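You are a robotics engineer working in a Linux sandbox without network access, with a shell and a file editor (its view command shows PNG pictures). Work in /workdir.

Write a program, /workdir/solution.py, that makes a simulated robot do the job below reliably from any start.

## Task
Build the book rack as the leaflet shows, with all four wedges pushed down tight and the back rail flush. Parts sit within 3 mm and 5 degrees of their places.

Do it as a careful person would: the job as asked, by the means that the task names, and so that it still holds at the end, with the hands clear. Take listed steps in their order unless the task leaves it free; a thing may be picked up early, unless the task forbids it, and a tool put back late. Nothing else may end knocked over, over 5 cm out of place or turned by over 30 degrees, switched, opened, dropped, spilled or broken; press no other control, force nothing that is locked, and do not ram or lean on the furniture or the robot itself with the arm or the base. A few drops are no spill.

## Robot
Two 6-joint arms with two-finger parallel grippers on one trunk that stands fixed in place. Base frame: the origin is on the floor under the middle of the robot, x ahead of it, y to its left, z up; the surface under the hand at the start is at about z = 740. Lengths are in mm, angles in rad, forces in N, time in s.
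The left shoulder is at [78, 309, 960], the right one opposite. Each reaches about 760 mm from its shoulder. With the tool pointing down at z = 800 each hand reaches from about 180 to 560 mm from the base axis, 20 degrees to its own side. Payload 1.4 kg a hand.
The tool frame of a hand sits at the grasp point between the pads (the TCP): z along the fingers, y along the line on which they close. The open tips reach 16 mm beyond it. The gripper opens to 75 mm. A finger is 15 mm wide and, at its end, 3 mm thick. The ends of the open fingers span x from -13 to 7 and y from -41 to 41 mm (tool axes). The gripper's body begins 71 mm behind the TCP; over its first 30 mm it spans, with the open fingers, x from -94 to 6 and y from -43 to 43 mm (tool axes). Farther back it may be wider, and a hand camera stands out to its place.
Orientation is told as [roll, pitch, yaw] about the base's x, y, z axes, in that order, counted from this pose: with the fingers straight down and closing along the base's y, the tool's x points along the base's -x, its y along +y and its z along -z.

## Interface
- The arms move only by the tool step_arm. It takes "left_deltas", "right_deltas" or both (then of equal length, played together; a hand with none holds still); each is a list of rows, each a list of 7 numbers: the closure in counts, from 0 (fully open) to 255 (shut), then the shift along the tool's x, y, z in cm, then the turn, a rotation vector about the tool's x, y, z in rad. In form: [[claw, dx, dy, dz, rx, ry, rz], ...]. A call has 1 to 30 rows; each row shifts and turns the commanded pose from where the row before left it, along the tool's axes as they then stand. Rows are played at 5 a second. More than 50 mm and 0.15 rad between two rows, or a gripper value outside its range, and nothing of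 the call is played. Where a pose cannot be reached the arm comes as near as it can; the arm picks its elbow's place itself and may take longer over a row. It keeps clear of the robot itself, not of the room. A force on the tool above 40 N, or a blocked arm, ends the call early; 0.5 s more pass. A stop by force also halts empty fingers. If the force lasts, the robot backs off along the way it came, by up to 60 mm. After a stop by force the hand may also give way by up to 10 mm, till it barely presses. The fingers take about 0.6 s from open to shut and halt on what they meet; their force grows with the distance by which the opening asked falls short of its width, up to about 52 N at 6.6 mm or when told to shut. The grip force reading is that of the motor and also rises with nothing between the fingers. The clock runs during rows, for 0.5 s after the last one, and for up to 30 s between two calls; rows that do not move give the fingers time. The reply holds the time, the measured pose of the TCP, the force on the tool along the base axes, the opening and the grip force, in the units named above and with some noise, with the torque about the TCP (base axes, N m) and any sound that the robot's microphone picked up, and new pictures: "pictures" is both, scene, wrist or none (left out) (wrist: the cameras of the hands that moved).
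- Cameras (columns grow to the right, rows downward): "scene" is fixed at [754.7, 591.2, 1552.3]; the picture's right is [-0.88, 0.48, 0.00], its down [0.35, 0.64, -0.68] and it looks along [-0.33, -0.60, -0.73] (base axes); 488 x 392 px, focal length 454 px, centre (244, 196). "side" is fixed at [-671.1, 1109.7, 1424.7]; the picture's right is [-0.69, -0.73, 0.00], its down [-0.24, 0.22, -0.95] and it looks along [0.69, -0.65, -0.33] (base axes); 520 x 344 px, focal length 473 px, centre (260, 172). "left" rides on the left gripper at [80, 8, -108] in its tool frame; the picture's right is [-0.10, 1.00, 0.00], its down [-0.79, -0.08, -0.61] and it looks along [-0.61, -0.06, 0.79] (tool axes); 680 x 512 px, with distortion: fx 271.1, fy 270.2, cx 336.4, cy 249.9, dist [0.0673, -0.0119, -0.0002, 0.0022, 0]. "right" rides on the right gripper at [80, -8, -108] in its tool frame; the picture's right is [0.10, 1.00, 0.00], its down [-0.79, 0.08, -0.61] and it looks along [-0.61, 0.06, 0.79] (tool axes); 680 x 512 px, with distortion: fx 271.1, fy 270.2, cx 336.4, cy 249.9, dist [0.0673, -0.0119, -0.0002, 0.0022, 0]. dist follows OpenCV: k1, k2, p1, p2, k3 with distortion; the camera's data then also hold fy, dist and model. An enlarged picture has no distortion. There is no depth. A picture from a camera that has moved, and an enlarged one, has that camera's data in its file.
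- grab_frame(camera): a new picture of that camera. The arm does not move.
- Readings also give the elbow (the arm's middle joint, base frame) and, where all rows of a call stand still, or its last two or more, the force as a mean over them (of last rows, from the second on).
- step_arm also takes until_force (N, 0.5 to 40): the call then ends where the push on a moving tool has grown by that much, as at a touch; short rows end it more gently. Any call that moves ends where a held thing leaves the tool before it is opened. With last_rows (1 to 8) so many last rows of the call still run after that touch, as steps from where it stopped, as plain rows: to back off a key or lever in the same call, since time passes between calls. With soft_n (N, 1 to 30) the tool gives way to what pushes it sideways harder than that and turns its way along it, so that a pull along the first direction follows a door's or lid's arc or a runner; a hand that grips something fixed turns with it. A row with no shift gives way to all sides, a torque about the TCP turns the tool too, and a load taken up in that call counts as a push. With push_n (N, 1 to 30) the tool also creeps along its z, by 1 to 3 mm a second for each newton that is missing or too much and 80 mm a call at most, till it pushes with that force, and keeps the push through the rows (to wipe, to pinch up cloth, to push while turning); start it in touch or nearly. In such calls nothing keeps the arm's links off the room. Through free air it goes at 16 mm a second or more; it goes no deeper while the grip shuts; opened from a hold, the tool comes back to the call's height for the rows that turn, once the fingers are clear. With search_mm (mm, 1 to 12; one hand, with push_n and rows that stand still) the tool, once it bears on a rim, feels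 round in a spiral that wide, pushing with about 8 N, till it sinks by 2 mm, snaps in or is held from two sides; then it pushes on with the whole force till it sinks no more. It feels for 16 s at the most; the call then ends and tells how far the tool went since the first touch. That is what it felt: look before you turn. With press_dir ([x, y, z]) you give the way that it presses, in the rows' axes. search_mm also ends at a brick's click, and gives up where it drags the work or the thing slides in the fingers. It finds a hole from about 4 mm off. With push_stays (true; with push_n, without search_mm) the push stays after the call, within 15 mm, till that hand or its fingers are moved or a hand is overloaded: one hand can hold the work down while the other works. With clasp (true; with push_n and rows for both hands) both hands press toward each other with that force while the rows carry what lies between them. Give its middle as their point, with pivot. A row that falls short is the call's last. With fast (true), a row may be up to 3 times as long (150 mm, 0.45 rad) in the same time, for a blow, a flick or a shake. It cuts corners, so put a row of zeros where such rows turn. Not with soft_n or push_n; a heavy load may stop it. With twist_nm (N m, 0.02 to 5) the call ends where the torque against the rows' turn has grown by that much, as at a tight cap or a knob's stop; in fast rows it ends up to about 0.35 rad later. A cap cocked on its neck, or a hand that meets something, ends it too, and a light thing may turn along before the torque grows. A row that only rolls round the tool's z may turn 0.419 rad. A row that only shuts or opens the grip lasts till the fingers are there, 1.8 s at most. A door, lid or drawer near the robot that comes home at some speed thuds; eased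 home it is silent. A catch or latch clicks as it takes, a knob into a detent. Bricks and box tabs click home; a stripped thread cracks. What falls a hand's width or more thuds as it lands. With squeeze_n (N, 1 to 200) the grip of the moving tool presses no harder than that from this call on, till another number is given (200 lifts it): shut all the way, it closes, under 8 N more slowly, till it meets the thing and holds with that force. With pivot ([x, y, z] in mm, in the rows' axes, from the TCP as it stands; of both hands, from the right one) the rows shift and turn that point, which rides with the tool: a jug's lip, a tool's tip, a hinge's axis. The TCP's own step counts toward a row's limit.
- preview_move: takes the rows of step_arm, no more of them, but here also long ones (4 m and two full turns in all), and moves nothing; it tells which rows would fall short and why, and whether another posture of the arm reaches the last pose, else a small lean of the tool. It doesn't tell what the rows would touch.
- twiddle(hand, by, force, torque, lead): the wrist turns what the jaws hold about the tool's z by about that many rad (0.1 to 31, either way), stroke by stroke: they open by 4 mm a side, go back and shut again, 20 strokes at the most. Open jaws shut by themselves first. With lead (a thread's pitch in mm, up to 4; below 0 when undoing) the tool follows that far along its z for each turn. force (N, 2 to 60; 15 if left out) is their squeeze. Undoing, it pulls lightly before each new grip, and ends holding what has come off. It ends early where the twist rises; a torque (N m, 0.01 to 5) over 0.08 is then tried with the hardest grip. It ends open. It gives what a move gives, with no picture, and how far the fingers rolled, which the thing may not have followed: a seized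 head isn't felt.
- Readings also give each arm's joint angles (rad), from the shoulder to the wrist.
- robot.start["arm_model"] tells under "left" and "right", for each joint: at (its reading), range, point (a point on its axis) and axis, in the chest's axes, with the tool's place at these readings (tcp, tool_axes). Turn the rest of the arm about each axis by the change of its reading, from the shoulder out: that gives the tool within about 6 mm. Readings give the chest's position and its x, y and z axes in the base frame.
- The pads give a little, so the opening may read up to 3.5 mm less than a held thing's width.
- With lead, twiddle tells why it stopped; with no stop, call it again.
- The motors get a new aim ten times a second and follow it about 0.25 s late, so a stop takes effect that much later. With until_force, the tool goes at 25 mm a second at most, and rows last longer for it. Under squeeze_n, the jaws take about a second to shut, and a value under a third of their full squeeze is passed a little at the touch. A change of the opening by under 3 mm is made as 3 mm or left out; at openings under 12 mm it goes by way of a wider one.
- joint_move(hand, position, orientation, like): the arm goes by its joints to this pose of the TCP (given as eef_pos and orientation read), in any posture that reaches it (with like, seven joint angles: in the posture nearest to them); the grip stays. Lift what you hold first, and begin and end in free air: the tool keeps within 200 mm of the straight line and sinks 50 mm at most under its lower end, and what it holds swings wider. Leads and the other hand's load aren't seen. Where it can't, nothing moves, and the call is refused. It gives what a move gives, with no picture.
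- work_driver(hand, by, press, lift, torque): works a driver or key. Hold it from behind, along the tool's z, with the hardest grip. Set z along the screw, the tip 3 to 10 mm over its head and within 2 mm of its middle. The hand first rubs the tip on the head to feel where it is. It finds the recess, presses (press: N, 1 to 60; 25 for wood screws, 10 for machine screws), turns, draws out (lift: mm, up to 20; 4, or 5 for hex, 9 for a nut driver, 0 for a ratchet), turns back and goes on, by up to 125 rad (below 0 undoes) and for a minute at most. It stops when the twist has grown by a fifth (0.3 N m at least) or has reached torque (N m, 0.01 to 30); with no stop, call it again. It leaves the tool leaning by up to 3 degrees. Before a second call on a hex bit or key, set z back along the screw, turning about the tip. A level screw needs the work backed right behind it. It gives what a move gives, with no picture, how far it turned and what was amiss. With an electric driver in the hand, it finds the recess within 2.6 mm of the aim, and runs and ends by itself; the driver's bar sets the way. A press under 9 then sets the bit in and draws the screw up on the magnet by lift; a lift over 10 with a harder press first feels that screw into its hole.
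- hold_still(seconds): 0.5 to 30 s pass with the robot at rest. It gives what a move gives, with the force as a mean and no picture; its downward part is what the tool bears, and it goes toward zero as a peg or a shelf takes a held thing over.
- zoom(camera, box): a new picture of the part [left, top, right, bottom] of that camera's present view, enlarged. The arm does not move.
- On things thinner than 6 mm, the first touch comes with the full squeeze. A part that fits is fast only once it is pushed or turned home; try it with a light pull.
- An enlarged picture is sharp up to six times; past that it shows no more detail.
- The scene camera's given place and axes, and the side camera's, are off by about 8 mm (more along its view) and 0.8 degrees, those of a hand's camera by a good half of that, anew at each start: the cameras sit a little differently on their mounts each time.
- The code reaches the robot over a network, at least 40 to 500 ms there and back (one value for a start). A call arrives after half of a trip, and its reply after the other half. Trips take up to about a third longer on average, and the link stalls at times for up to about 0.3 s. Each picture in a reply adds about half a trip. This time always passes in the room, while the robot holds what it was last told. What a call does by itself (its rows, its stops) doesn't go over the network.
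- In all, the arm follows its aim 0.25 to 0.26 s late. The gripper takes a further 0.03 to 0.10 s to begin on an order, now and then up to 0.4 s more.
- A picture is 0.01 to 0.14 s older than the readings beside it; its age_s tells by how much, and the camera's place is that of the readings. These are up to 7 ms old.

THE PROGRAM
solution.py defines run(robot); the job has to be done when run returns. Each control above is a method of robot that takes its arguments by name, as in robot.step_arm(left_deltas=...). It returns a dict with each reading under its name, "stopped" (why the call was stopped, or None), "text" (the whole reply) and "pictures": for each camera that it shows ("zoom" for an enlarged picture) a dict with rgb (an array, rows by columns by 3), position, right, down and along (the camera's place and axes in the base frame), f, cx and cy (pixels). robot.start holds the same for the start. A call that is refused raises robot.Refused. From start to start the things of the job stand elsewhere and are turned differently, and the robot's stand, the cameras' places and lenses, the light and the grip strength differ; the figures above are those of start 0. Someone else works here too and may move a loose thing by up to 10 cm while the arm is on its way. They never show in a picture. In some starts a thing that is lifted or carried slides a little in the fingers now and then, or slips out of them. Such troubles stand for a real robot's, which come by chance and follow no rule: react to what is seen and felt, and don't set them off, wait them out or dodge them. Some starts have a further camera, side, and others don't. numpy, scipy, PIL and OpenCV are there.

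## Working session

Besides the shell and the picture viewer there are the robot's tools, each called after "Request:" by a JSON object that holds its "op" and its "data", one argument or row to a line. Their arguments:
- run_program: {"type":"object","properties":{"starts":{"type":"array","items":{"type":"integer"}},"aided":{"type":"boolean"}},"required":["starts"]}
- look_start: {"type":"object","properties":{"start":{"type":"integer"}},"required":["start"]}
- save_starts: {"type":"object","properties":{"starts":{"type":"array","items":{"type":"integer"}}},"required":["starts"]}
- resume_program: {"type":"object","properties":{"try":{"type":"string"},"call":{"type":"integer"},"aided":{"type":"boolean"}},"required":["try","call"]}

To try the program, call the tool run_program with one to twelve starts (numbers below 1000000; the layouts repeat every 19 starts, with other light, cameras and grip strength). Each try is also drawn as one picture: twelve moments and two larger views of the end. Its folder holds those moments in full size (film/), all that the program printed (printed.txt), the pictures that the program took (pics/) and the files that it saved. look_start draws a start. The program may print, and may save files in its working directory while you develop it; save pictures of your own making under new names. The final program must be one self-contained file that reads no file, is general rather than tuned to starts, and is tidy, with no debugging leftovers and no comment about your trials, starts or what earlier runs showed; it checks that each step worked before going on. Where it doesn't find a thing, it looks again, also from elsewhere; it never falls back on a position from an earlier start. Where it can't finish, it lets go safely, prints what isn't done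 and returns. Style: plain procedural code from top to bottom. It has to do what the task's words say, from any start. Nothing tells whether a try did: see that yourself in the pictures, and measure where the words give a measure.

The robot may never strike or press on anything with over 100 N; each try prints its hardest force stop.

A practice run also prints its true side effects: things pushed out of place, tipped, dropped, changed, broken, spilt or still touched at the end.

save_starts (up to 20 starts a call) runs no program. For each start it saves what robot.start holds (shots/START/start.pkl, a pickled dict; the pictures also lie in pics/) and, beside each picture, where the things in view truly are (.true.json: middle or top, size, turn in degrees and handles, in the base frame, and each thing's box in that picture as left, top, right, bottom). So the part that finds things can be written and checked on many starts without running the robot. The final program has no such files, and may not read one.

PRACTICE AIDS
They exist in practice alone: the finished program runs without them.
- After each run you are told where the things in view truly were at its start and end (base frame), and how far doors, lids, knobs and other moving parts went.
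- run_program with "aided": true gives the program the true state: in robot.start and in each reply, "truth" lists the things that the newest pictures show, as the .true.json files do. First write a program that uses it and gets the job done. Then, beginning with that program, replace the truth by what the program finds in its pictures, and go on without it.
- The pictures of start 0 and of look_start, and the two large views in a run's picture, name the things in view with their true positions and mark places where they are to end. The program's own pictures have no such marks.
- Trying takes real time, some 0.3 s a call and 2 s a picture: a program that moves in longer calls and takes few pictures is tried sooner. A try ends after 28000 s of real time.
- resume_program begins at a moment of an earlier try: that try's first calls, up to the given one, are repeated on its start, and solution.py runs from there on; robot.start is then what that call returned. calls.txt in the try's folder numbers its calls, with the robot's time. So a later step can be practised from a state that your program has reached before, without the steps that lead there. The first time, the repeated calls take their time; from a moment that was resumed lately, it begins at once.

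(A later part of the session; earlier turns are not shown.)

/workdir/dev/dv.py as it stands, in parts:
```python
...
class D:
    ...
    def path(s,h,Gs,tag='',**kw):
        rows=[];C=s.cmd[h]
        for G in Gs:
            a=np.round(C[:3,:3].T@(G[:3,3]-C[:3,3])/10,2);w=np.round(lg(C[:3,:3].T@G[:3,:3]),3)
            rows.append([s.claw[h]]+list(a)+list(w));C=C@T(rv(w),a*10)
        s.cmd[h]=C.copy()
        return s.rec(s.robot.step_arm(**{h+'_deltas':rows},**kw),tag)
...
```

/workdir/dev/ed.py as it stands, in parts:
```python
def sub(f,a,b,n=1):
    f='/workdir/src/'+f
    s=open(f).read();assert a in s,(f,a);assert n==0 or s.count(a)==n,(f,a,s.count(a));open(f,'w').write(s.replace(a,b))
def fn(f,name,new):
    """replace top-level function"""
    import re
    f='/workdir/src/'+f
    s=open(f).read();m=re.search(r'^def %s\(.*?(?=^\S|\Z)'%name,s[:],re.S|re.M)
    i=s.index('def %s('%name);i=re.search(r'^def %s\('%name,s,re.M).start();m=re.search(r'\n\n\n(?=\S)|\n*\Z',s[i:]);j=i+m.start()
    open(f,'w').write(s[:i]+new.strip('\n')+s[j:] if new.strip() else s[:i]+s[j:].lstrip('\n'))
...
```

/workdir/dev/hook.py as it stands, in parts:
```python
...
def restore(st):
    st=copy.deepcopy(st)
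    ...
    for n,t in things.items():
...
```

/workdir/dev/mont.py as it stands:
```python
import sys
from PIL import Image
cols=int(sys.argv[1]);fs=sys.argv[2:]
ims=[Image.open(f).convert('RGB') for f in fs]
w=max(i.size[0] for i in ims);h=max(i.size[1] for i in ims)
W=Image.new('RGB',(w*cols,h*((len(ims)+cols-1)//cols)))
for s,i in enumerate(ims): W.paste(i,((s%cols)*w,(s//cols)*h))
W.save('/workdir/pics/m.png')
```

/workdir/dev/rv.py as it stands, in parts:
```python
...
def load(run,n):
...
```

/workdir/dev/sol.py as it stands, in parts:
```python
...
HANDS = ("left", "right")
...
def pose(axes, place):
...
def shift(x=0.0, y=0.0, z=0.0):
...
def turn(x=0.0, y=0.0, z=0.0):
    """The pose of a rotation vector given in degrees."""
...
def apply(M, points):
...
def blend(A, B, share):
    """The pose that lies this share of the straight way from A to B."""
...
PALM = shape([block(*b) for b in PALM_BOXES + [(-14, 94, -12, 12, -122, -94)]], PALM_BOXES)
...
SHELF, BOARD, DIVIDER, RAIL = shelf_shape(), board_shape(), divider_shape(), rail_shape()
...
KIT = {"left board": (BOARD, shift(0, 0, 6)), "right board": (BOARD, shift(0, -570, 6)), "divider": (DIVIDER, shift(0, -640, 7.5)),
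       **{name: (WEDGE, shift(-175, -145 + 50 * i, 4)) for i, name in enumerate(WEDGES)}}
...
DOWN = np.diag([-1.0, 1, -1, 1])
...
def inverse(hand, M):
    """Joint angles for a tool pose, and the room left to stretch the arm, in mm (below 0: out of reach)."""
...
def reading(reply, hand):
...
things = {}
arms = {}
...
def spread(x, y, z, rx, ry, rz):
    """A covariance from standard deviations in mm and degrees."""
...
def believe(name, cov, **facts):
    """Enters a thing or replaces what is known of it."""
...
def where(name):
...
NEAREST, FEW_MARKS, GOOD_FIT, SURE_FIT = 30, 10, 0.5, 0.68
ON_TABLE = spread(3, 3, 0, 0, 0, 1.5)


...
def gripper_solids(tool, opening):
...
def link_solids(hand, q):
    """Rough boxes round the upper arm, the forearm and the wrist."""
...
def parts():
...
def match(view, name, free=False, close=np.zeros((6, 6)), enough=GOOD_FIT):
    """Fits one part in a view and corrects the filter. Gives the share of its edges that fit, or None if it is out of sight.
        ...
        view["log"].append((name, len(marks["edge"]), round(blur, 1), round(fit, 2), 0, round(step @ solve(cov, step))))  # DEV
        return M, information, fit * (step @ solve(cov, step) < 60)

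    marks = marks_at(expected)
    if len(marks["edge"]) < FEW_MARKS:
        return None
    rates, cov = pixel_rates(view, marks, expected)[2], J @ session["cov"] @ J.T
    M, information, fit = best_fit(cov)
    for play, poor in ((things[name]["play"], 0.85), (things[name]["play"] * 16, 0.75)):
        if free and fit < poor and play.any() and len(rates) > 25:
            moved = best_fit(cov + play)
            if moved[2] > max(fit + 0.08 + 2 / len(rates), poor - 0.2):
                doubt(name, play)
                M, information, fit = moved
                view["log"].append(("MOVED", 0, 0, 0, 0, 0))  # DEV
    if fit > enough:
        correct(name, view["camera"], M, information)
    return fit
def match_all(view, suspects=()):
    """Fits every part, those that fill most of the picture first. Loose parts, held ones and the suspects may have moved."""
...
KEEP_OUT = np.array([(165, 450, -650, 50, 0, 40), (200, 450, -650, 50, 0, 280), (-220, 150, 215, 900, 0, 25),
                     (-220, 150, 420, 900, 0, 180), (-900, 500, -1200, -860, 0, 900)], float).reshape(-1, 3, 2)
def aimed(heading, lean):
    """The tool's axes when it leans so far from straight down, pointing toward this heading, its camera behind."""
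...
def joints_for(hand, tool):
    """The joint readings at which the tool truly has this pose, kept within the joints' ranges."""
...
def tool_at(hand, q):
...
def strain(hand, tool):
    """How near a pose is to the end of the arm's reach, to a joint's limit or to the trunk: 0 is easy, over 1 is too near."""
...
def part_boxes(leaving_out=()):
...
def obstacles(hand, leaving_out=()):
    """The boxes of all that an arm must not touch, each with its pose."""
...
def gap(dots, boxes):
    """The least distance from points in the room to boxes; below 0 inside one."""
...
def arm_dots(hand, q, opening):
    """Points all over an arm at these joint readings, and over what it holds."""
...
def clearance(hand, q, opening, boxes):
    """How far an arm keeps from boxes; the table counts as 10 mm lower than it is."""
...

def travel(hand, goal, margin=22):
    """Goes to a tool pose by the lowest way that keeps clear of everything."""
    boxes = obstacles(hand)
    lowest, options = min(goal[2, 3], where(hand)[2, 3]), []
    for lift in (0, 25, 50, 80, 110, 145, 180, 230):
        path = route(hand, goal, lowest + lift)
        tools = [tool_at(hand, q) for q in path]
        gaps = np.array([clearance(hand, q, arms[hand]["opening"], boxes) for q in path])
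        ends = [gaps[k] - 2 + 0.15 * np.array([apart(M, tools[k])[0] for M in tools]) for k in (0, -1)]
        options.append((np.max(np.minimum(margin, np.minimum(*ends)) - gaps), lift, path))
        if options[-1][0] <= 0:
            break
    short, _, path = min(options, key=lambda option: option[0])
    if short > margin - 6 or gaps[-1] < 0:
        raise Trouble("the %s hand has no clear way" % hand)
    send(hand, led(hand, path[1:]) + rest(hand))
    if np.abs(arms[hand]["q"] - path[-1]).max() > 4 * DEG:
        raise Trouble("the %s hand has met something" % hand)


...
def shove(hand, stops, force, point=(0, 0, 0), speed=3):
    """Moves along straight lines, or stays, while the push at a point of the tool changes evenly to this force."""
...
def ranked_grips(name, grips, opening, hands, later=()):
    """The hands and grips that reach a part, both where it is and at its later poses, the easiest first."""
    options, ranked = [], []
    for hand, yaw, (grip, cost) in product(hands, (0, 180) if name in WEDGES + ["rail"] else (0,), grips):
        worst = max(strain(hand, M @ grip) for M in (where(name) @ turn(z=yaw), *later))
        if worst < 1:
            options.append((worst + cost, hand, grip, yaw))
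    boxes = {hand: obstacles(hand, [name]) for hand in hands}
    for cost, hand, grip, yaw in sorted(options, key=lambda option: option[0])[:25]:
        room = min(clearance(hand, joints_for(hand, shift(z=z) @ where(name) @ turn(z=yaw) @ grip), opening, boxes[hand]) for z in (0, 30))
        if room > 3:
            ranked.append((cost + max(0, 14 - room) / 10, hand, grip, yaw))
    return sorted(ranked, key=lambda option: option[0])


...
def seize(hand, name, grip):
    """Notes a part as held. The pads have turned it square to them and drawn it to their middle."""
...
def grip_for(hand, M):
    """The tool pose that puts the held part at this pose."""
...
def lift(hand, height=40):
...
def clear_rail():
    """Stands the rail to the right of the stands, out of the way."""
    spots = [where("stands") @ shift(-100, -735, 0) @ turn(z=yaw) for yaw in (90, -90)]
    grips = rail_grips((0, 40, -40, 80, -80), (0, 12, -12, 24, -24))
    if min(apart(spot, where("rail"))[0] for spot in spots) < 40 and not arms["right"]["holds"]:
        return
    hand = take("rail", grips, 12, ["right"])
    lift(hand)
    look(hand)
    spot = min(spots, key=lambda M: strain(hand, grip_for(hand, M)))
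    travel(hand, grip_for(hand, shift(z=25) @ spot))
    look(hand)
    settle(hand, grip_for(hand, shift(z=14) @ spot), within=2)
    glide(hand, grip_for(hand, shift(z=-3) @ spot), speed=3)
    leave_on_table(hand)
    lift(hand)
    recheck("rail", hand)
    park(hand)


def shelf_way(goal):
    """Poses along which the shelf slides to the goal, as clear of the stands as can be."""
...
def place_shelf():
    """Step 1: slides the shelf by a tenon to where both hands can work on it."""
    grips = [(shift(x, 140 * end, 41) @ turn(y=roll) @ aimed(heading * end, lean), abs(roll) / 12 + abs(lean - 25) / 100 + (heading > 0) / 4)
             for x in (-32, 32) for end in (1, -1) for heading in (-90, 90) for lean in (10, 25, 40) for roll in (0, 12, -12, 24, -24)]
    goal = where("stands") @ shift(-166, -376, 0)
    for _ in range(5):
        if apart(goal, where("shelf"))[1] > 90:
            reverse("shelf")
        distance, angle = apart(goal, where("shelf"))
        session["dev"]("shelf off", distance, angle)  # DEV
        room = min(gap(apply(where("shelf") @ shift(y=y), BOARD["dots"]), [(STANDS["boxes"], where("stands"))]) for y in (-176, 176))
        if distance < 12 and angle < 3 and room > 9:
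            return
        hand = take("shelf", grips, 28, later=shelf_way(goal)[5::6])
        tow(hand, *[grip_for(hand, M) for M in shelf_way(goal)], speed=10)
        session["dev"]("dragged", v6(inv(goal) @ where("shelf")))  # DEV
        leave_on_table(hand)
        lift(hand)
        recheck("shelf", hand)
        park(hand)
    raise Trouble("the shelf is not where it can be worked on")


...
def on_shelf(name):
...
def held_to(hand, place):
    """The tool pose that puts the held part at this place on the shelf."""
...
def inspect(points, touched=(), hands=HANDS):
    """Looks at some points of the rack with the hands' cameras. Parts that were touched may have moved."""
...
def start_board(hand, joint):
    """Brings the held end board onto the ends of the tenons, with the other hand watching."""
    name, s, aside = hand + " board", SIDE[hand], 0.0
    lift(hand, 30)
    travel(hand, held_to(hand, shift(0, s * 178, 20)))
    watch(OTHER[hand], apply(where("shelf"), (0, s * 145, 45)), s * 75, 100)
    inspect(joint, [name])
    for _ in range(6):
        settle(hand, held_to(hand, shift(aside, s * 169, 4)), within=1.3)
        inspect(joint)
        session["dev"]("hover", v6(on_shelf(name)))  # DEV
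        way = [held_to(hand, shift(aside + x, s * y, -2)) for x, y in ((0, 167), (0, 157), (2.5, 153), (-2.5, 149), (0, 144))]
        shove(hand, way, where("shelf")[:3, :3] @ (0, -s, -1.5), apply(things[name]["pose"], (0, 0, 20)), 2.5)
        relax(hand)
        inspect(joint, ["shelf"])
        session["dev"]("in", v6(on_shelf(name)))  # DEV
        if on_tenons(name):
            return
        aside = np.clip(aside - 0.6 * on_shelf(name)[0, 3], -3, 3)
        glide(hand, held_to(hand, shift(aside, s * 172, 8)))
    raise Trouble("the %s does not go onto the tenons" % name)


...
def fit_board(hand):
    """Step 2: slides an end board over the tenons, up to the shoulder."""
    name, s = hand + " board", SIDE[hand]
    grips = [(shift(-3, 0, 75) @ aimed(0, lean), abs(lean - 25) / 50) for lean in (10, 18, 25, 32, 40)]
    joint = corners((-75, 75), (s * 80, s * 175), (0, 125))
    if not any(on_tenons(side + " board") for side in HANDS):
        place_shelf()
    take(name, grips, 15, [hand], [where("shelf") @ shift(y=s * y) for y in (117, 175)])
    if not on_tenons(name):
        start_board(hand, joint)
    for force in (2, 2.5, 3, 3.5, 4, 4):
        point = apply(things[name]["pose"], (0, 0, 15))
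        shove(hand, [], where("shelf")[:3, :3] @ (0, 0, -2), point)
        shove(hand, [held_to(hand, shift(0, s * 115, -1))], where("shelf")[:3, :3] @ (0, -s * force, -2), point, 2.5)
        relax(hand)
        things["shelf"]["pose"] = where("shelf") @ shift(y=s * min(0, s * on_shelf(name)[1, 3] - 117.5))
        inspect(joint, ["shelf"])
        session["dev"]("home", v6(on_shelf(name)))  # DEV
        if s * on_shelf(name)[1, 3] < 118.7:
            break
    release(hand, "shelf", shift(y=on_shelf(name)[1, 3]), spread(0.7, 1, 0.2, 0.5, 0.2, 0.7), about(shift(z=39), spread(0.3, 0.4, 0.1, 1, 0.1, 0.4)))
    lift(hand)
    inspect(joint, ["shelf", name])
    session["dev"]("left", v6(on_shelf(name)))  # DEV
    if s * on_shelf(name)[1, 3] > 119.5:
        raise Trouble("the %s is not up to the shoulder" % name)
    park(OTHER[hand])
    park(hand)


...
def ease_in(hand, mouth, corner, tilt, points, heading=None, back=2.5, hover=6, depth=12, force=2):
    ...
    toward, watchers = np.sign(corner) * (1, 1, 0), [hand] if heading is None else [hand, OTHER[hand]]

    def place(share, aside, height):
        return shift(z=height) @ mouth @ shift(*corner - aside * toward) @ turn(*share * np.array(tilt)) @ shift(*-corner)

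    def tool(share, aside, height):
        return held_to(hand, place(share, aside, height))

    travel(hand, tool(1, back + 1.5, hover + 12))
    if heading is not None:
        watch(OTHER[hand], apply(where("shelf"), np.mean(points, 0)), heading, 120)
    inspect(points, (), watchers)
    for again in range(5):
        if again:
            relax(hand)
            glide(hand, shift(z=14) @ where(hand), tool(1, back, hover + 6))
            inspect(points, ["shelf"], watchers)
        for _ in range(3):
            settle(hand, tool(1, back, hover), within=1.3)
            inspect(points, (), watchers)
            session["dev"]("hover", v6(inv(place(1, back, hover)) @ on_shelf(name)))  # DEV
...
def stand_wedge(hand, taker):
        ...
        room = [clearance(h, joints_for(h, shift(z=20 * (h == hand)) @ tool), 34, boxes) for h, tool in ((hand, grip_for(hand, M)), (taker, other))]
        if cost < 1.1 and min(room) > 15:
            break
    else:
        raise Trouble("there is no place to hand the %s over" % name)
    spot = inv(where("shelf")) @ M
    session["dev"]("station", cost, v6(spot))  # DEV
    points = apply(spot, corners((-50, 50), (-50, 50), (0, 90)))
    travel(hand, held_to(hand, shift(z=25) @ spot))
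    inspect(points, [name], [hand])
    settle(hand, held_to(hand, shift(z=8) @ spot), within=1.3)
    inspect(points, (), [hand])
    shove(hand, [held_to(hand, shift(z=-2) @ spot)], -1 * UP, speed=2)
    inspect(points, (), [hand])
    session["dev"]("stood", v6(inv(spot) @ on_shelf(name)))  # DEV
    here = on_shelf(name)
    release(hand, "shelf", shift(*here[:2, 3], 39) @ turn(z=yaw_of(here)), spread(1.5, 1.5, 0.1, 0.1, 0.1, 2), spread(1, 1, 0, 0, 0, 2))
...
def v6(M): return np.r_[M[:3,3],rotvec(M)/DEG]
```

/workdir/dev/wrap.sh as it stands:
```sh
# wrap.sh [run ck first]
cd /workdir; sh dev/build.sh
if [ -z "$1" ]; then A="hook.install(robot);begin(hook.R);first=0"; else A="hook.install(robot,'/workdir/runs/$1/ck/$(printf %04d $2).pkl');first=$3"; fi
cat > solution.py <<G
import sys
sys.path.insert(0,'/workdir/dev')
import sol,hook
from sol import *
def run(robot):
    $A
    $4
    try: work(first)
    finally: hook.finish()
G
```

View /workdir/pics/m.png

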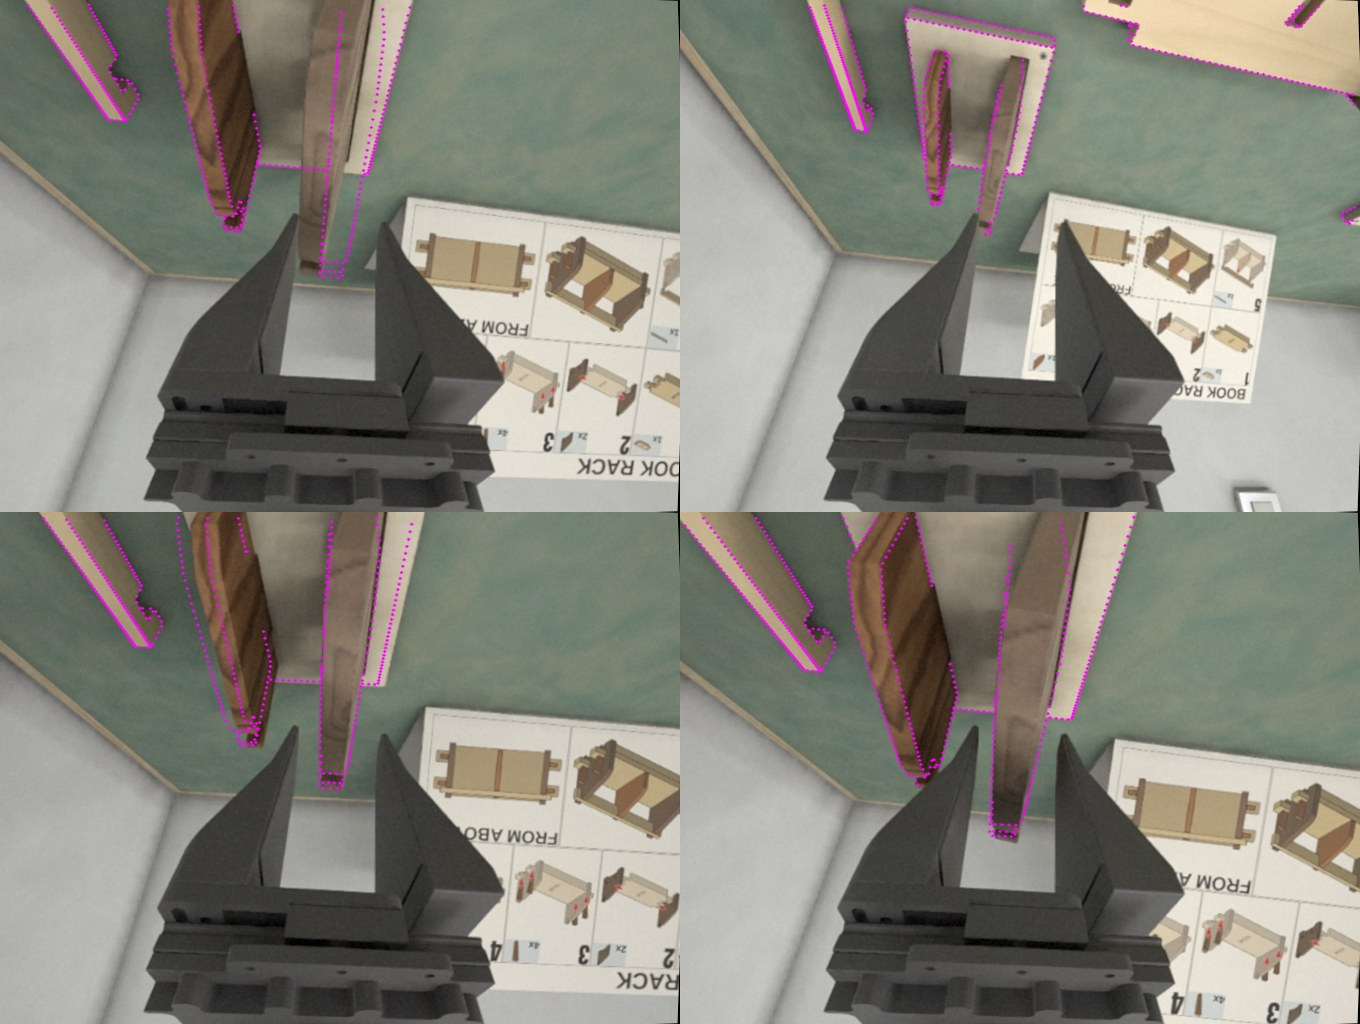

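```bash
cd /workdir; awk '$1<=93' runs/032_start127/dev.txt | grep -v ' settle ' | grep 'rightB\|CHECK\|grip\|closed\|grasp' | sed 's/w[1-4]:[^ ]* //g; s/leftB:[^ ]* //g' | cut -c1-200
```

```text
5 7 see scene camera shelf:183/0/0.73/2 shelf:183/2/0.74/1 shelf:183/10/0.74/0 stands:133/0/0.82/1 rightB:66/1/0.86/3 divider:40/1/0.99/2 w4:11/0/0.87/0
7 16 see left camera shelf:267/31/0.88/3 stands:86/0/0.88/8 rightB:34/0/0.96/5 rail:82/0/0.91/4 divider:23/0/0.80/4
9 20 see left camera shelf:195/3/0.91/8 stands:204/1/0.99/13 rightB:67/0/0.81/4 divider:15/0/0.78/2 rail:28/0/1.00/0 w4:35/2/0.97/1
11 24 see left camera shelf:249/4/0.93/4 rail:48/0/0.97/0 rightB:60/0/0.86/5 stands:32/0/0.98/0
14 36 see right camera shelf:269/29/0.91/2 stands:107/1/0.91/3 rightB:14/0/0.97/0 w4:10/0/0.77/0
16 41 see right camera shelf:182/3/0.89/3 rail:219/1/0.98/2 stands:158/0/0.96/6 rightB:56/0/0.94/0 divider:57/0/0.98/3 w2:19/0/0.86/0
19 51 CHECKPOINT find the kit real 64
19 51 grip rail 0.0 right 180
22 58 see right camera rightB:144/4/0.92/6 rail:174/1/1.00/24 stands:88/0/0.97/1
26 68 see right camera rightB:124/3/0.91/2 rail:193/1/1.00/12 stands:88/0/0.97/1
27 72 grasp error [-0.45 -1.59  0.41  0.57  0.06 -0.52]
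28 73 closed 11.4 [-0.2  -1.25  0.29  0.45  0.06 -0.52]
31 77 see right camera rightB:153/3/0.98/1 rail:159/5/1.00/1 stands:85/0/0.97/2 divider:13/0/0.95/1
34 89 see right camera rightB:126/5/0.86/2 rail:160/1/1.00/1 stands:106/0/1.00/4 divider:57/0/0.99/1 shelf:11/0/0.88/8
40 100 see right camera rightB:124/4/0.78/2 rail:184/14/0.99/0 stands:99/0/1.00/3 divider:44/0/0.98/1 shelf:17/0/1.00/3
41 105 CHECKPOINT clear the rail away real 136
41 105 grip shelf 0.04 right 0
47 120 grasp error [ 0.35  0.58 -0.64  0.03  0.15  0.38]
48 122 closed 27.7 [ 0.32  0.18 -0.74  0.09  0.16  0.27]
55 140 CHECKPOINT set the shelf in place real 180
55 140 grip left board 0.0 left 0
61 156 grasp error [ 1.51  0.86 -0.67 -0.13  0.57 -0.03]
62 157 closed 14.6 [ 1.48  0.9  -0.74 -0.07  0.46 -0.04]
68 175 see left camera shelf:451/9/0.87/4 stands:211/1/0.96/14 rightB:63/0/0.39/5 w1:73/1/1.00/5
72 183 see left camera shelf:413/6/0.86/2 stands:229/0/0.97/8 rightB:62/0/0.38/0
76 189 see left camera shelf:373/15/0.91/0 stands:194/2/0.98/3 rightB:79/0/0.36/3 w1:63/0/0.73/1
81 198 see left camera shelf:322/13/0.92/1 stands:233/2/0.98/3 rightB:85/0/0.39/15 w1:76/0/0.67/0
86 204 see left camera shelf:330/18/0.92/0 stands:201/2/0.98/1 rightB:14/0/0.00/0
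90 222 CHECKPOINT fit the left end board real 289
90 222 grip right board 0.0 right 0
93 228 see right camera rightB:113/5/0.15/23 rightB:113/10/0.55/13 rightB:113/36/0.41/38 divider:117/5/0.97/1 rail:112/2/1.00/3 stands:49/0/0.89/4
93 228 CHECKPOINT trouble real 296
```

```bash
cd /workdir; cat > /tmp/s.py <<'E'
import sys,glob,pickle
sys.path.insert(0,'/workdir/dev')
import numpy as np
np.set_printoptions(precision=1,suppress=True,linewidth=200)
import sol,hook
from sol import *
run='runs/032_start127'
L=pickle.load(open(run+'/log.pkl','rb'))
hook.restore(pickle.load(open(run+'/ck/0041.pkl','rb')))
print(v6(where('shelf')),v6(where('right board')))
for n,k,kw,r,st in L:
    if 34<=n<=56:
        q=inverse('right',reading(r,'right'))[0]
        d=arm_dots('right',q,r['right_opening']); b=[(BOARD['boxes'],where('right board'))]
        print(n,k,list(kw),v6(tool_at('right',q)),'gap %.1f'%gap(d,b),r['right_ft_force'])
E
python3 /tmp/s.py; R=runs/032_start127/ov; ls $R/00[3-7]*.jpg;  python3 dev/mont.py 2 $R/0040.jpg $R/0044.jpg $R/0054.jpg $R/0068.jpg
```

```text
[489.33  38.15 739.66   0.01  -0.02   2.53] [ 508.92 -261.11  745.66   -0.2    -0.2    -0.02]
35 step_arm ['right_deltas'] [ 408.39 -426.1   776.34   -0.73  155.43   -0.9 ] gap 115.3 [0.3, 0.4, -1.1]
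36 step_arm ['right_deltas'] [ 407.44 -424.73  760.7    -0.66  155.37   -0.55] gap 112.7 [-4.8, 1.3, 2.8]
37 step_arm ['right_deltas'] [ 407.44 -424.93  760.9    -0.66  155.37   -0.55] gap 112.9 [-2.5, 1.1, 0.4]
38 step_arm ['right_deltas'] [ 407.64 -424.73  761.     -0.66  155.37   -0.55] gap 112.7 [0.0, 0.4, 0.3]
39 step_arm ['right_deltas'] [ 409.05 -424.61  798.98   -0.78  155.2    -0.68] gap 119.6 [1.5, -0.9, -2.1]
41 step_arm ['right_deltas'] [ 250.38 -294.92 1000.25    0.14  171.33   -0.45] gap 200.0 [-1.8, -0.9, -1.5]
42 step_arm ['right_deltas'] [ 250.48 -295.02 1000.35    0.14  171.33   -0.45] gap 200.0 [-3.2, -1.0, -2.4]
43 step_arm ['right_deltas'] [ 462.06 -104.17  843.27 -115.87  111.47   25.73] gap 41.0 [-7.2, -2.2, -0.7]
45 step_arm ['right_deltas'] [ 462.54 -103.82  805.92 -115.91  111.48   25.8 ] gap 22.1 [-2.0, -0.3, -0.2]
47 step_arm ['right_deltas'] [ 462.07 -103.29  781.45 -115.86  111.67   26.01] gap 13.7 [-3.7, -1.2, 0.2]
48 step_arm ['right_deltas'] [ 462.47 -103.29  781.55 -115.92  111.55   25.91] gap 13.7 [-1.7, -0.7, -0.5]
49 step_arm ['right_deltas'] [ 462.47 -103.39  781.55 -115.92  111.55   25.91] gap 13.6 [-2.2, -1.4, -0.4]
50 step_arm ['right_deltas'] [ 312.63 -207.88  781.71 -112.98  113.86   25.42] gap 87.5 [8.1, 2.7, -4.5]
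51 step_arm ['right_deltas'] [ 312.03 -207.69  781.71 -112.98  113.86   25.42] gap 88.1 [-3.2, 0.3, 0.4]
52 step_arm ['right_deltas'] [ 312.03 -207.49  781.71 -112.98  113.86   25.42] gap 84.2 [-3.2, -0.2, -1.0]
53 step_arm ['right_deltas'] [ 314.1  -206.52  820.96 -112.84  113.66   25.05] gap 87.8 [-0.9, 0.2, -1.3]
55 step_arm ['right_deltas'] [ 249.59 -293.12 1000.24   -0.68  171.82    0.32] gap 200.0 [-2.4, -1.3, -1.1]
56 step_arm ['left_deltas'] [ 249.69 -293.22 1000.24   -0.68  171.82    0.32] gap 200.0 [-1.7, -1.4, -2.2]
runs/032_start127/ov/0031.jpg
runs/032_start127/ov/0034.jpg
runs/032_start127/ov/0040.jpg
runs/032_start127/ov/0044.jpg
runs/032_start127/ov/0046.jpg
runs/032_start127/ov/0054.jpg
runs/032_start127/ov/0058.jpg
runs/032_start127/ov/0060.jpg
runs/032_start127/ov/0068.jpg
runs/032_start127/ov/0069.jpg
runs/032_start127/ov/0072.jpg
runs/032_start127/ov/0073.jpg
runs/032_start127/ov/0076.jpg
runs/032_start127/ov/0077.jpg
```

View /workdir/pics/m.png

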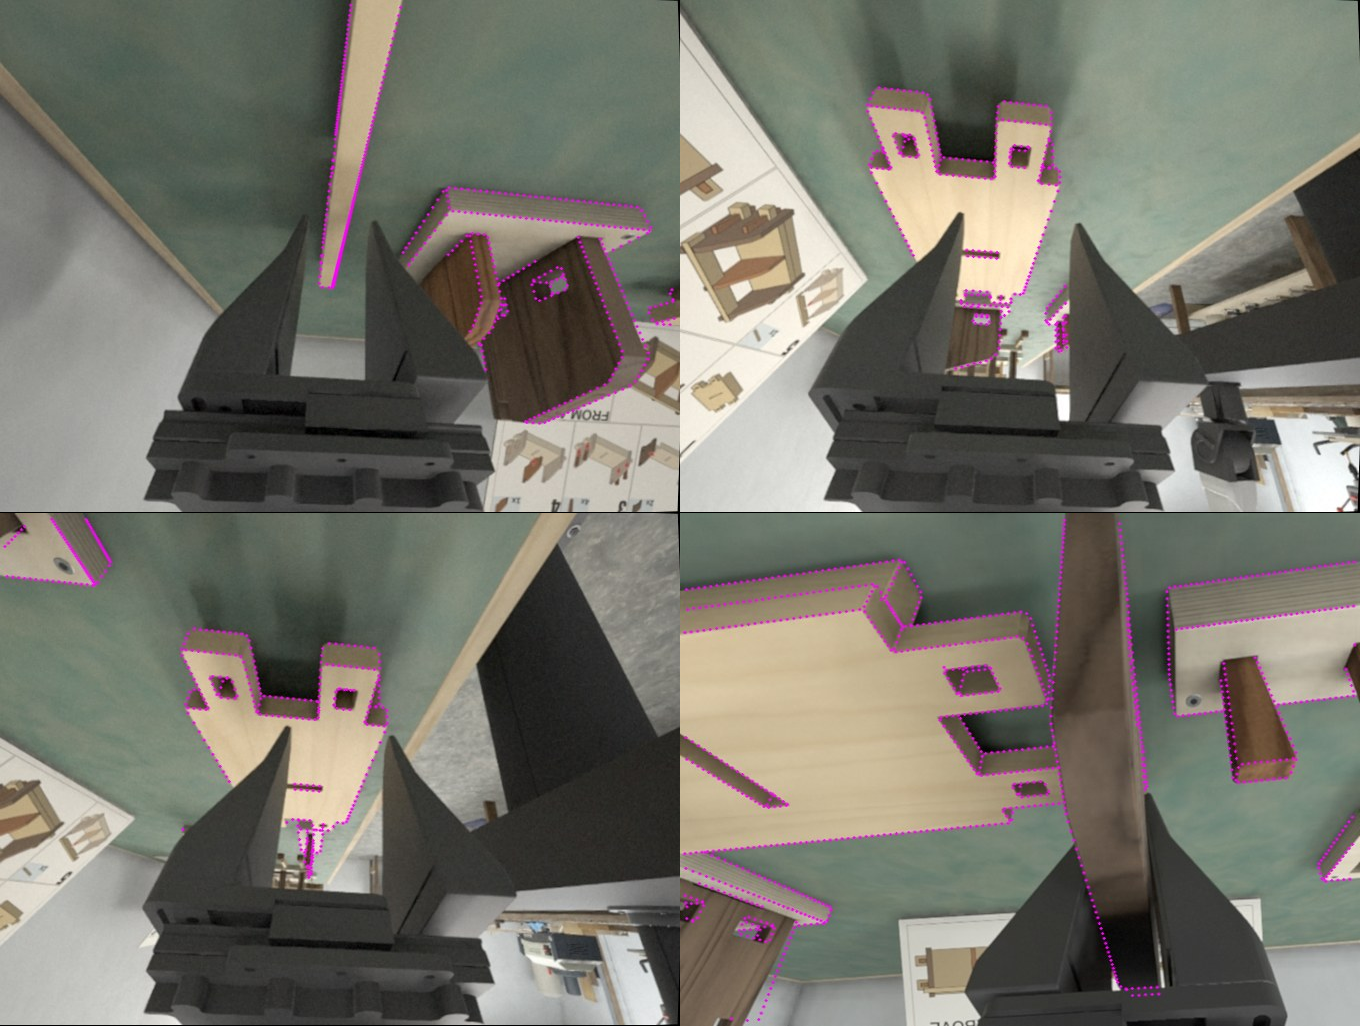

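```bash
cd /workdir; cat > /tmp/s.py <<'E'
import sys,glob,pickle
sys.path.insert(0,'/workdir/dev')
import numpy as np
np.set_printoptions(precision=1,suppress=True,linewidth=200)
import sol
from sol import *
for run,n,a,b in (('028_start102','right board',115,140),('028_start104','right board',170,190),('028_start104','rail',445,466),('028_start113','divider',360,380),('032_start126','divider',350,370),('032_start127','right board',110,130),('032_start125','rail',450,472)):
    print(run,n)
    for f in sorted(glob.glob('runs/'+run+'/ov/*.pkl')):
        k=int(f[-8:-4])
        if a<=k<=b:
            st=pickle.load(open(f,'rb'));t=st[0][0][n]
            if t['parent'] in HANDS: print('  before',k,st[1],v6(inv(t['pose'])@DOWN))
E
python3 /tmp/s.py; grep -h 'closed\|grasp error' runs/028_*/dev.txt runs/032_*/dev.txt | grep closed | awk -F'[][]' '{split($2,a," "); d=sqrt(a[1]^2+a[2]^2+a[3]^2); if(d>3.5) print $0}'
```

```text
028_start102 right board
  before 126 left camera [ -2.9   0.   77.5   0.  -24.9   0. ]
  before 127 right camera [ -3.3   0.2  95.9  -1.1 -24.2   0. ]
  before 129 left camera [ -1.6   0.1  96.8  -0.1 -24.5   0.1]
  before 130 right camera [ -1.7   0.1  96.8  -0.1 -24.5   0.1]
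  before 133 left camera [ -1.5   0.1  96.8  -0.  -24.5   0.1]
  before 134 right camera [ -1.6   0.   96.8  -0.  -24.5   0.1]
  before 137 left camera [ -1.6   0.   96.9   0.1 -24.5   0.1]
  before 138 right camera [ -1.6   0.   96.9   0.1 -24.5   0.1]
028_start104 right board
  before 179 left camera [ -5.2   0.   73.9   0.  -24.3   0. ]
  before 180 right camera [ -9.1   0.3  93.7  -1.1 -25.5   0. ]
  before 184 left camera [ -8.    0.2  94.1   0.3 -26.6   0.1]
  before 185 right camera [ -7.4   0.2  94.6   0.4 -25.9   0.1]
  before 188 left camera [ -7.3   0.2  94.5   0.3 -26.    0.1]
  before 189 right camera [ -7.3   0.2  94.5   0.3 -26.    0.1]
028_start104 rail
  before 456 right camera [ -0.  -62.2  20.5  19.1 -19.1  88.5]
  before 457 left camera [ -0.4 -59.2  34.3  19.8 -20.5  88.7]
  before 459 right camera [ -0.1 -60.1  35.7  20.  -19.4  88.8]
  before 460 left camera [ -0.1 -60.1  35.6  20.  -19.5  88.8]
  before 465 right camera [ -0.1 -60.1  35.7  20.  -19.3  88.8]
  before 466 left camera [ -0.1 -60.1  35.7  20.1 -19.3  88.8]
028_start113 divider
  before 368 right camera [ -0.7   0.   54.9   0.  -19.6   0. ]
  before 369 left camera [  3.3   0.2  79.3   0.2 -14.8   0.1]
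  before 372 right camera [  0.5   0.1  78.3   0.4 -18.3  -0.1]
  before 373 left camera [  0.5   0.1  78.3   0.3 -18.3  -0. ]
  before 378 right camera [  0.4   0.1  78.4   0.4 -18.4  -0. ]
  before 379 left camera [  0.5   0.1  78.3   0.4 -18.4   0. ]
032_start126 divider
  before 358 right camera [  0.8   0.   56.9   0.  -20.1   0. ]
  before 359 left camera [  2.8  -0.5  86.4   0.2 -15.3  -0.2]
  before 363 right camera [  4.   -0.8  82.1   1.3 -15.2  -0.4]
  before 364 left camera [  3.6  -0.5  82.5   1.2 -15.5  -0.1]
  before 367 right camera [  3.6  -0.5  82.5   1.2 -15.6  -0.1]
  before 368 left camera [  3.5  -0.5  82.5   1.2 -15.6  -0.1]
032_start127 right board
  before 119 left camera [ -4.1   0.   76.9   0.  -24.9   0. ]
  before 120 right camera [  0.4   1.2  98.4  -1.8 -24.6  -0.2]
  before 123 left camera [  2.8   0.9  97.2  -0.3 -25.6   0.1]
  before 124 right camera [  1.5   0.7  98.2  -0.2 -24.8   0.1]
  before 127 left camera [  1.3   0.7  98.3  -0.1 -24.8   0.1]
  before 128 right camera [  1.2   0.7  98.3  -0.1 -24.8   0.1]
032_start125 rail
  before 457 right camera [ -0.  -60.7  21.3   7.5  -7.5  89.8]
  before 458 left camera [ -0.6 -56.3  27.4   5.8  -7.4  90. ]
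  before 462 right camera [  0.2 -57.7  34.5   7.5  -7.8  89.5]
  before 463 left camera [  0.2 -57.7  34.5   7.4  -7.9  89.5]
  before 467 right camera [  0.2 -57.7  34.5   7.5  -7.8  89.5]
  before 468 left camera [  0.2 -57.7  34.5   7.5  -7.9  89.5]
  before 470 right camera [  0.2 -57.7  34.6   7.5  -7.8  89.6]
  before 471 left camera [  0.2 -57.7  34.6   7.5  -7.8  89.6]
338 697 closed 11.2 [-2.95  0.05 -3.01 -0.05 -0.39 -0.04]
115 273 closed 14.5 [-3.46  0.79 -0.69 -0.14 -0.3  -0.12]
346 780 closed 11.2 [-2.72 -0.17 -3.3  -0.24 -0.38 -0.25]
50 134 closed 27.7 [-1.36  0.22 -3.71 -0.06  0.14  0.38]
109 272 closed 14.6 [-2.59 -1.03 -3.1   0.37 -0.1   0.15]
112 271 closed 14.7 [ 0.38 14.12 -2.44 -3.21  0.03 -1.65]
```

```bash
cd /workdir; cat > /tmp/s.py <<'E'
import sys,glob,pickle
sys.path.insert(0,'/workdir/dev')
import numpy as np
np.set_printoptions(precision=1,suppress=True,linewidth=200)
import sol,hook,rv,dbg
from sol import *
run='runs/032_start127'
hook.restore(pickle.load(open(run+'/ov/0046.pkl','rb'))[0])
L={n:r for n,k,kw,r,st in pickle.load(open(run+'/log.pkl','rb'))}
tool=tool_at('right',inverse('right',reading(L[49],'right'))[0]);g=inv(where('shelf'))@tool
goal = where("stands") @ shift(-166, -376, 0)
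b=[(BOARD['boxes'],where('right board'))]
print([round(gap(arm_dots('right',joints_for('right',M@g),28),b)) for M in shelf_way(goal)])
for k in (93,100,103,107,110,119):
    hook.restore(pickle.load(open(run+'/ov/%04d.pkl'%k,'rb'))[0]);print(k,v6(inv(KIT['right board'][1])@inv(where('stands'))@where('right board')))
for k in (93,103,107,110):
    v=rv.load('032_start127',k)
    for n in ('divider','stands','rail'): match(v,n)
    believe('right board',spread(6,1,2,5,2,2),parent='stands',pose=KIT['right board'][1])
    f=match(v,'right board');print(k,f,v6(inv(KIT['right board'][1])@things['right board']['pose']))
E
python3 /tmp/s.py
```

```text
[6, 0, -4, -6, -2, 5, 24, 44, 47, 58, 73, 90]
93 [ 0.3  -0.17 -0.55 -0.17 -0.14 -0.3 ]
100 [ 0.28 -0.17 -0.55 -0.17 -0.13 -0.3 ]
103 [ 0.28 -0.17 -0.56 -0.16 -0.13 -0.3 ]
107 [ -0.82 -10.1    0.18   0.11  -0.29  -4.25]
110 [ -2.28 -10.88   1.48  -2.79   0.1   -3.86]
119 [-163.77   15.19   14.94   -0.2     0.21   -0.63]
93 0.5933180842339484 [ 4.22 -0.95 -1.29  4.79  0.07 -2.91]
103 0.6458652459612645 [ 0.05 -1.75  0.48  4.44 -0.12 -3.24]
107 0.627729987697792 [ 0.79 -0.12  0.08  5.62  0.   -2.06]
110 0.6348415750886888 [ 4.89  0.7   3.39  7.17  5.13 -0.72]
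```

```bash
cd /workdir; cat > dev/near.py <<'E'
import sys,glob,pickle,collections
sys.path.insert(0,'/workdir/dev')
import numpy as np
import sol,hook
from sol import *
for run in sorted(sum([glob.glob('runs/%s*'%a) for a in sys.argv[1:]],[])):
    L=pickle.load(open(run+'/log.pkl','rb'))
    fs={int(f[-8:-4]):f for f in glob.glob(run+'/ov/*.pkl')};ks=sorted(fs);cur=None;worst={}
    for n,k,kw,r,st in L:
        hs=[h for h in HANDS if h+'_deltas' in kw]
        prev=[x for x in ks if x>=n]
        if not hs or not prev or n<20: continue
        if prev[0]!=cur: cur=prev[0];hook.restore(pickle.load(open(fs[cur],'rb'))[0])
        h=hs[0];q=inverse(h,reading(r,h))[0];tool=tool_at(h,q)
        body=np.vstack([apply(M,s['dots']) for s,M in [(PALM,tool)]+link_solids(h,q)[1:]])
        fing=np.vstack([apply(M,s['dots']) for s,M in gripper_solids(tool,r[h+'_opening'])[:2]])
        gs={p:gap(fing,[(things[p]['shape']['boxes'],where(p))]) for p in parts() if things[p]['parent'] not in HANDS}
        for p in gs:
            g=gap(body,[(things[p]['shape']['boxes'],where(p))])
            if g<14: worst[h[0]+'body-'+p]=min(worst.get(h[0]+'body-'+p,(99,)),(round(g),n))
        g=min(gap(np.vstack([body,fing]),[(KEEP_OUT,where('stands'))]),999)
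        if g<10: worst[h[0]+'-keepout']=min(worst.get(h[0]+'-keepout',(99,)),(round(g),n))
        t=tool[:3,3]
        for p in gs:
            c=apply(where(p),things[p]['shape']['dots']);between=np.abs(apply(inv(tool),c)[:,1])<r[h+'_opening']/2+1
            target=(between&(norm(c-t,axis=1)<45)).any()
            if gs[p]<6 and not target: worst[h[0]+'fing-'+p]=min(worst.get(h[0]+'fing-'+p,(99,)),(round(gs[p]),n))
    print(run[5:],worst)
E
python3 dev/near.py 028_ 032_
```

```text
028_start100 {'rfing-right board': (4, 252), 'lfing-left board': (4, 318)}
028_start102 {'lbody-left board': (10, 289)}
028_start104 {'lbody-wedge 2': (10, 72)}
028_start112 {'rfing-right board': (4, 257)}
028_start113 {'rfing-right board': (4, 268), 'lfing-left board': (2, 336)}
028_start115 {'lfing-left board': (4, 312), 'rbody-right board': (14, 560)}
028_start116 {'lbody-wedge 1': (5, 83), 'lbody-wedge 2': (-1, 83), 'rfing-right board': (6, 301), 'lfing-left board': (4, 365)}
028_start117 {'lbody-wedge 2': (9, 52), 'lfing-left board': (1, 338)}
028_start120 {'lfing-left board': (3, 334)}
032_start121 {'rfing-right board': (6, 177)}
032_start122 {'lbody-wedge 2': (10, 54)}
032_start123 {}
032_start124 {'lfing-left board': (3, 321)}
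032_start125 {'rfing-shelf': (6, 48), 'rfing-right board': (4, 271)}
032_start126 {'lfing-left board': (2, 326)}
032_start127 {'rbody-right board': (14, 47), 'rfing-right board': (6, 224)}
032_start128 {'lbody-wedge 2': (10, 53), 'lfing-left board': (4, 343)}
032_start129 {'rfing-shelf': (2, 47), 'rfing-right board': (4, 251)}
```

```bash
cd /workdir; cat > /tmp/e.py <<'E'
import sys; sys.path.insert(0,'/workdir/dev')
from ed import *
sub('g_hands.py','''        room = min(clearance(hand, joints_for(hand, shift(z=z) @ where(name) @ turn(z=yaw) @ grip), opening, boxes[hand]) for z in (0, 30))
        if room > 3:
            ranked.append((cost + max(0, 14 - room) / 10, hand, grip, yaw))
''','''        here = where(name) @ turn(z=yaw)
        rooms = [clearance(hand, joints_for(hand, M @ grip), opening, boxes[hand]) for M in (here, shift(z=30) @ here, *later)]
        if min(rooms[:2]) > 3:
            ranked.append((cost + max(0, 20 - min(rooms)) / 14, hand, grip, yaw))
''')
sub('g_hands.py','[:25]:','[:40]:')
fn('h_steps.py','shelf_way','''
def shelf_way(goal, hand=None):
    """Poses along which the shelf slides to the goal. It and the hand that holds it keep as clear of the stands as can be."""
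    start, boxes, ways = where("shelf"), part_boxes(["shelf"]), []
    for swing, back, along in product((0.5, 1, 0.15), (0.5, 0.25, 0, 0.8), (0.5, 0.75, 1, 0.1)):
        bend = pose(blend(start, goal, swing)[:3, :3], start[:3, 3] + (goal - start)[:3, 3] * (back, along, 0))
        way = [blend(a, b, share) for a, b in ((start, bend), (bend, goal)) for share in np.arange(1, 7) / 6]
        dots = [arm_dots(hand, joints_for(hand, grip_for(hand, M)), 28) if hand else apply(M, SHELF["dots"]) for M in way]
        gaps = np.array([gap(points, boxes) for points in dots])
        reach = max(1, *[strain(hand, grip_for(hand, M)) for M in way]) if hand else 1
        ways.append((np.sum(np.maximum(0, 20 - gaps) ** 2) + 1000 * (reach - 1), way))
        if ways[-1][0] == 0:
            break
    return min(ways, key=lambda option: option[0])[1]
''')
sub('h_steps.py','later=shelf_way(goal)[5::6])','later=shelf_way(goal)[1::2])')
sub('h_steps.py','for M in shelf_way(goal)], speed=10)','for M in shelf_way(goal, hand)], speed=10)')
sub('h_steps.py','''    for force in (2, 2.5, 3, 3.5, 4, 4):
        point = apply(things[name]["pose"], (0, 0, 15))
        shove(hand, [], where("shelf")[:3, :3] @ (0, 0, -2), point)
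''','''    for force in (2.5, 3, 3.5, 4):
        out, point = s * on_shelf(name)[1, 3], apply(things[name]["pose"], (0, 0, 15))
        shove(hand, [held_to(hand, shift(0, s * out, -2))], where("shelf")[:3, :3] @ (0, -1.5 * s, -2), point, 2)
''')
sub('h_steps.py','''        if s * on_shelf(name)[1, 3] < 118.7:
            break''','''        if not 118.7 < s * on_shelf(name)[1, 3] < out - 4:
            break''')
sub('h_steps.py','''    lift(hand, 30)
    travel(hand, held_to(hand, shift(0, s * 178, 20)))''','''    lift(hand)
    travel(hand, held_to(hand, shift(0, s * 178, 36)))''')
sub('h_steps.py','travel(hand, tool(1, back + 1.5, hover + 12))','travel(hand, tool(1, back + 1.5, hover + 28))')
sub('h_steps.py','''    inspect(points, (), watchers)
    for again in range(5):''','''    inspect(points, [name], watchers)
    for again in range(5):''')
sub('h_steps.py','travel(hand, held_to(hand, shift(z=25) @ spot))','travel(hand, held_to(hand, shift(z=36) @ spot))')
sub('h_steps.py','travel(hand, grip_for(hand, shift(z=25) @ spot))','travel(hand, grip_for(hand, shift(z=36) @ spot))')
sub('e_motion.py','''def travel(hand, goal, margin=22):
    """Goes to a tool pose by the lowest way that keeps clear of everything."""
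    boxes = obstacles(hand)
''','''def travel(hand, goal):
    """Goes to a tool pose by the lowest way that keeps clear of everything, leaving a load room to sink in the fingers."""
    boxes, margin = obstacles(hand), 34 if arms[hand]["holds"] else 22
''')
sub('d_vision.py','''    for play, poor in ((things[name]["play"], 0.85), (things[name]["play"] * 16, 0.75)):
''','''    usual = things[name]["play"]
    for play, poor in [(usual, 0.85)] + [(usual + SINKING, 0.8)] * (things[name]["parent"] in HANDS) + [(usual * 16, 0.75)]:
''')
sub('d_vision.py','ON_TABLE = spread(3, 3, 0, 0, 0, 1.5)','ON_TABLE = spread(3, 3, 0, 0, 0, 1.5)\nSINKING = spread(0, 0, 16, 0, 0, 0)')
E
python3 /tmp/e.py; sh dev/wrap.sh; cat > /tmp/s.py <<'E'
import sys,glob,pickle,time
sys.path.insert(0,'/workdir/dev')
import numpy as np
np.set_printoptions(precision=1,suppress=True,linewidth=200)
import sol,hook,rv,dbg
from sol import *
for run in sorted(glob.glob('runs/028_*')+glob.glob('runs/032_*')):
    k=[int(l.split()[0]) for l in open(run+'/dev.txt') if ' grip shelf' in l][-1]
    f=[f for f in sorted(glob.glob(run+'/ov/*.pkl')) if int(f[-8:-4])>k][0]
    hook.restore(pickle.load(open(f,'rb'))[0]);t=time.time()
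    for h in HANDS: arms[h]['q']=joints_for(h,shift(100, 580, 1000) @ aimed(50, 8) if h == "left" else shift(250, -295, 1000) @ aimed(0, 8))
    grips = [(shift(x, 140 * end, 41) @ turn(y=roll) @ aimed(heading * end, lean), abs(roll) / 12 + abs(lean - 25) / 100 + (heading > 0) / 4)
             for x in (-32, 32) for end in (1, -1) for heading in (-90, 90) for lean in (10, 25, 40) for roll in (0, 12, -12, 24, -24)]
    goal = where("stands") @ shift(-166, -376, 0)
    c,hand,grip,_=ranked_grips('shelf',grips,52,HANDS,shelf_way(goal)[1::2])[0]
    g0=clearance(hand,joints_for(hand,where('shelf')@grip),52,obstacles(hand,['shelf']))
    M=where('shelf');arms[hand]['q']=joints_for(hand,M@grip);seize(hand,'shelf',grip)
    w=shelf_way(goal,hand);b=part_boxes(['shelf'])
    print(run[5:],hand,'%.2f g0 %.0f'%(c,g0),np.array([round(min(99,gap(arm_dots(hand,joints_for(hand,grip_for(hand,M)),28),b))) for M in w]),'%.1f'%max(strain(hand,grip_for(hand,M)) for M in w),'%.1fs'%(time.time()-t))
for run,k,n in (('032_start125',457,'rail'),('032_start126',358,'divider'),('028_start113',368,'divider'),('032_start127',119,'right board'),('032_start127',120,'right board')):
    v=rv.load(run,k);match_all(v);print(dbg.lg(v),v6(inv(things[n]['pose'])@DOWN))
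E
python3 /tmp/s.py
```

```text
028_start100 right 0.00 g0 34 [25 48 58 56 53 54 45 29 25 31 35 44] 0.0 3.4s
028_start102 left 0.22 g0 21 [30 42 38 28 23 24 26 30 34 28 30 39] 0.0 2.7s
028_start104 left 0.15 g0 34 [23 23 27 32 35 34 31 31 33 27 27 39] 0.0 1.9s
028_start112 left 0.21 g0 17 [21 31 38 41 45 45 38 32 28 30 22 26] 0.0 2.5s
028_start113 left 0.15 g0 21 [32 47 52 45 37 36 33 35 30 25 28 39] 0.0 2.6s
028_start115 left 0.17 g0 34 [45 52 60 49 38 30 22 23 30 31 35 39] 0.0 2.6s
028_start116 left 0.00 g0 34 [22 24 26 27 29 31 33 35 34 31 29 26] 0.0 2.7s
028_start117 left 0.00 g0 34 [40 35 28 24 23 26 30 31 28 29 33 26] 0.0 2.5s
028_start120 right 0.00 g0 34 [75 90 86 71 55 39 34 32 30 34 38 44] 0.0 3.1s
032_start121 left 0.23 g0 21 [29 42 38 28 23 25 26 30 34 28 30 39] 0.0 2.8s
032_start122 left 0.55 g0 34 [58 49 43 38 34 30 27 24 22 26 34 39] 0.3 2.5s
032_start123 left 0.77 g0 11 [20 23 29 39 43 51 43 38 34 34 24 39] 0.0 3.0s
032_start124 left 0.00 g0 34 [32 30 28 27 24 21 23 25 25 22 25 26] 0.0 2.6s
032_start125 right 0.00 g0 33 [29 32 38 45 49 36 32 28 26 29 35 44] 0.0 2.8s
032_start126 right 0.00 g0 34 [59 53 53 55 52 37 33 28 25 28 34 44] 0.0 1.7s
032_start127 right 0.18 g0 34 [40 39 37 36 34 33 22 26 19 19 33 44] 0.0 5.3s
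032_start128 left 0.15 g0 34 [36 39 41 38 34 33 33 32 27 23 29 24] 0.0 2.1s
032_start129 left 0.40 g0 35 [21 44 49 50 53 61 47 31 26 29 31 44] 0.0 2.7s
shelf:107/4/0.97/3 rightB:165/1/0.89/5 rail:96/5/0.66/2 rail:96/12/0.92/11 MOVED:0/0/0.00/0 leftB:18/0/0.64/2 stands:56/1/1.00/5 divider:78/0/0.84/3 w3:42/0/0.66/2 w4:30/0/0.80/1 [ -0.56 -56.31  27.45   5.75  -7.38  89.98]
shelf:114/10/0.84/2 shelf:114/19/0.84/1 rightB:122/1/0.81/10 leftB:108/1/0.77/2 divider:151/4/0.56/1 divider:151/7/0.60/1 divider:151/10/0.97/4 MOVED:0/0/0.00/0 stands:56/1/1.00/4 [  0.55  -0.34  82.26   0.14 -18.8   -0.25]
shelf:241/9/0.86/0 rightB:126/1/0.81/3 leftB:121/1/0.79/6 divider:147/4/0.65/0 divider:147/6/0.66/0 divider:147/10/0.92/5 MOVED:0/0/0.00/0 stands:44/1/0.99/2 [  2.8    0.17  79.08  -0.06 -15.38   0.04]
shelf:261/9/0.84/5 shelf:261/14/0.84/1 rightB:269/9/0.35/27 rightB:269/13/0.28/19 rightB:269/35/0.88/10 MOVED:0/0/0.00/0 rail:19/1/1.00/3 stands:107/0/0.98/5 divider:126/0/0.92/8 [  0.11   0.52  98.23  -1.58 -24.5   -0.14]
shelf:482/8/0.88/6 rightB:133/2/0.85/26 rightB:133/5/0.97/9 MOVED:0/0/0.00/0 stands:70/0/1.00/2 divider:64/0/0.99/2 rail:20/0/1.00/2 [  2.79   0.9   97.18  -0.31 -25.64   0.1 ]
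```

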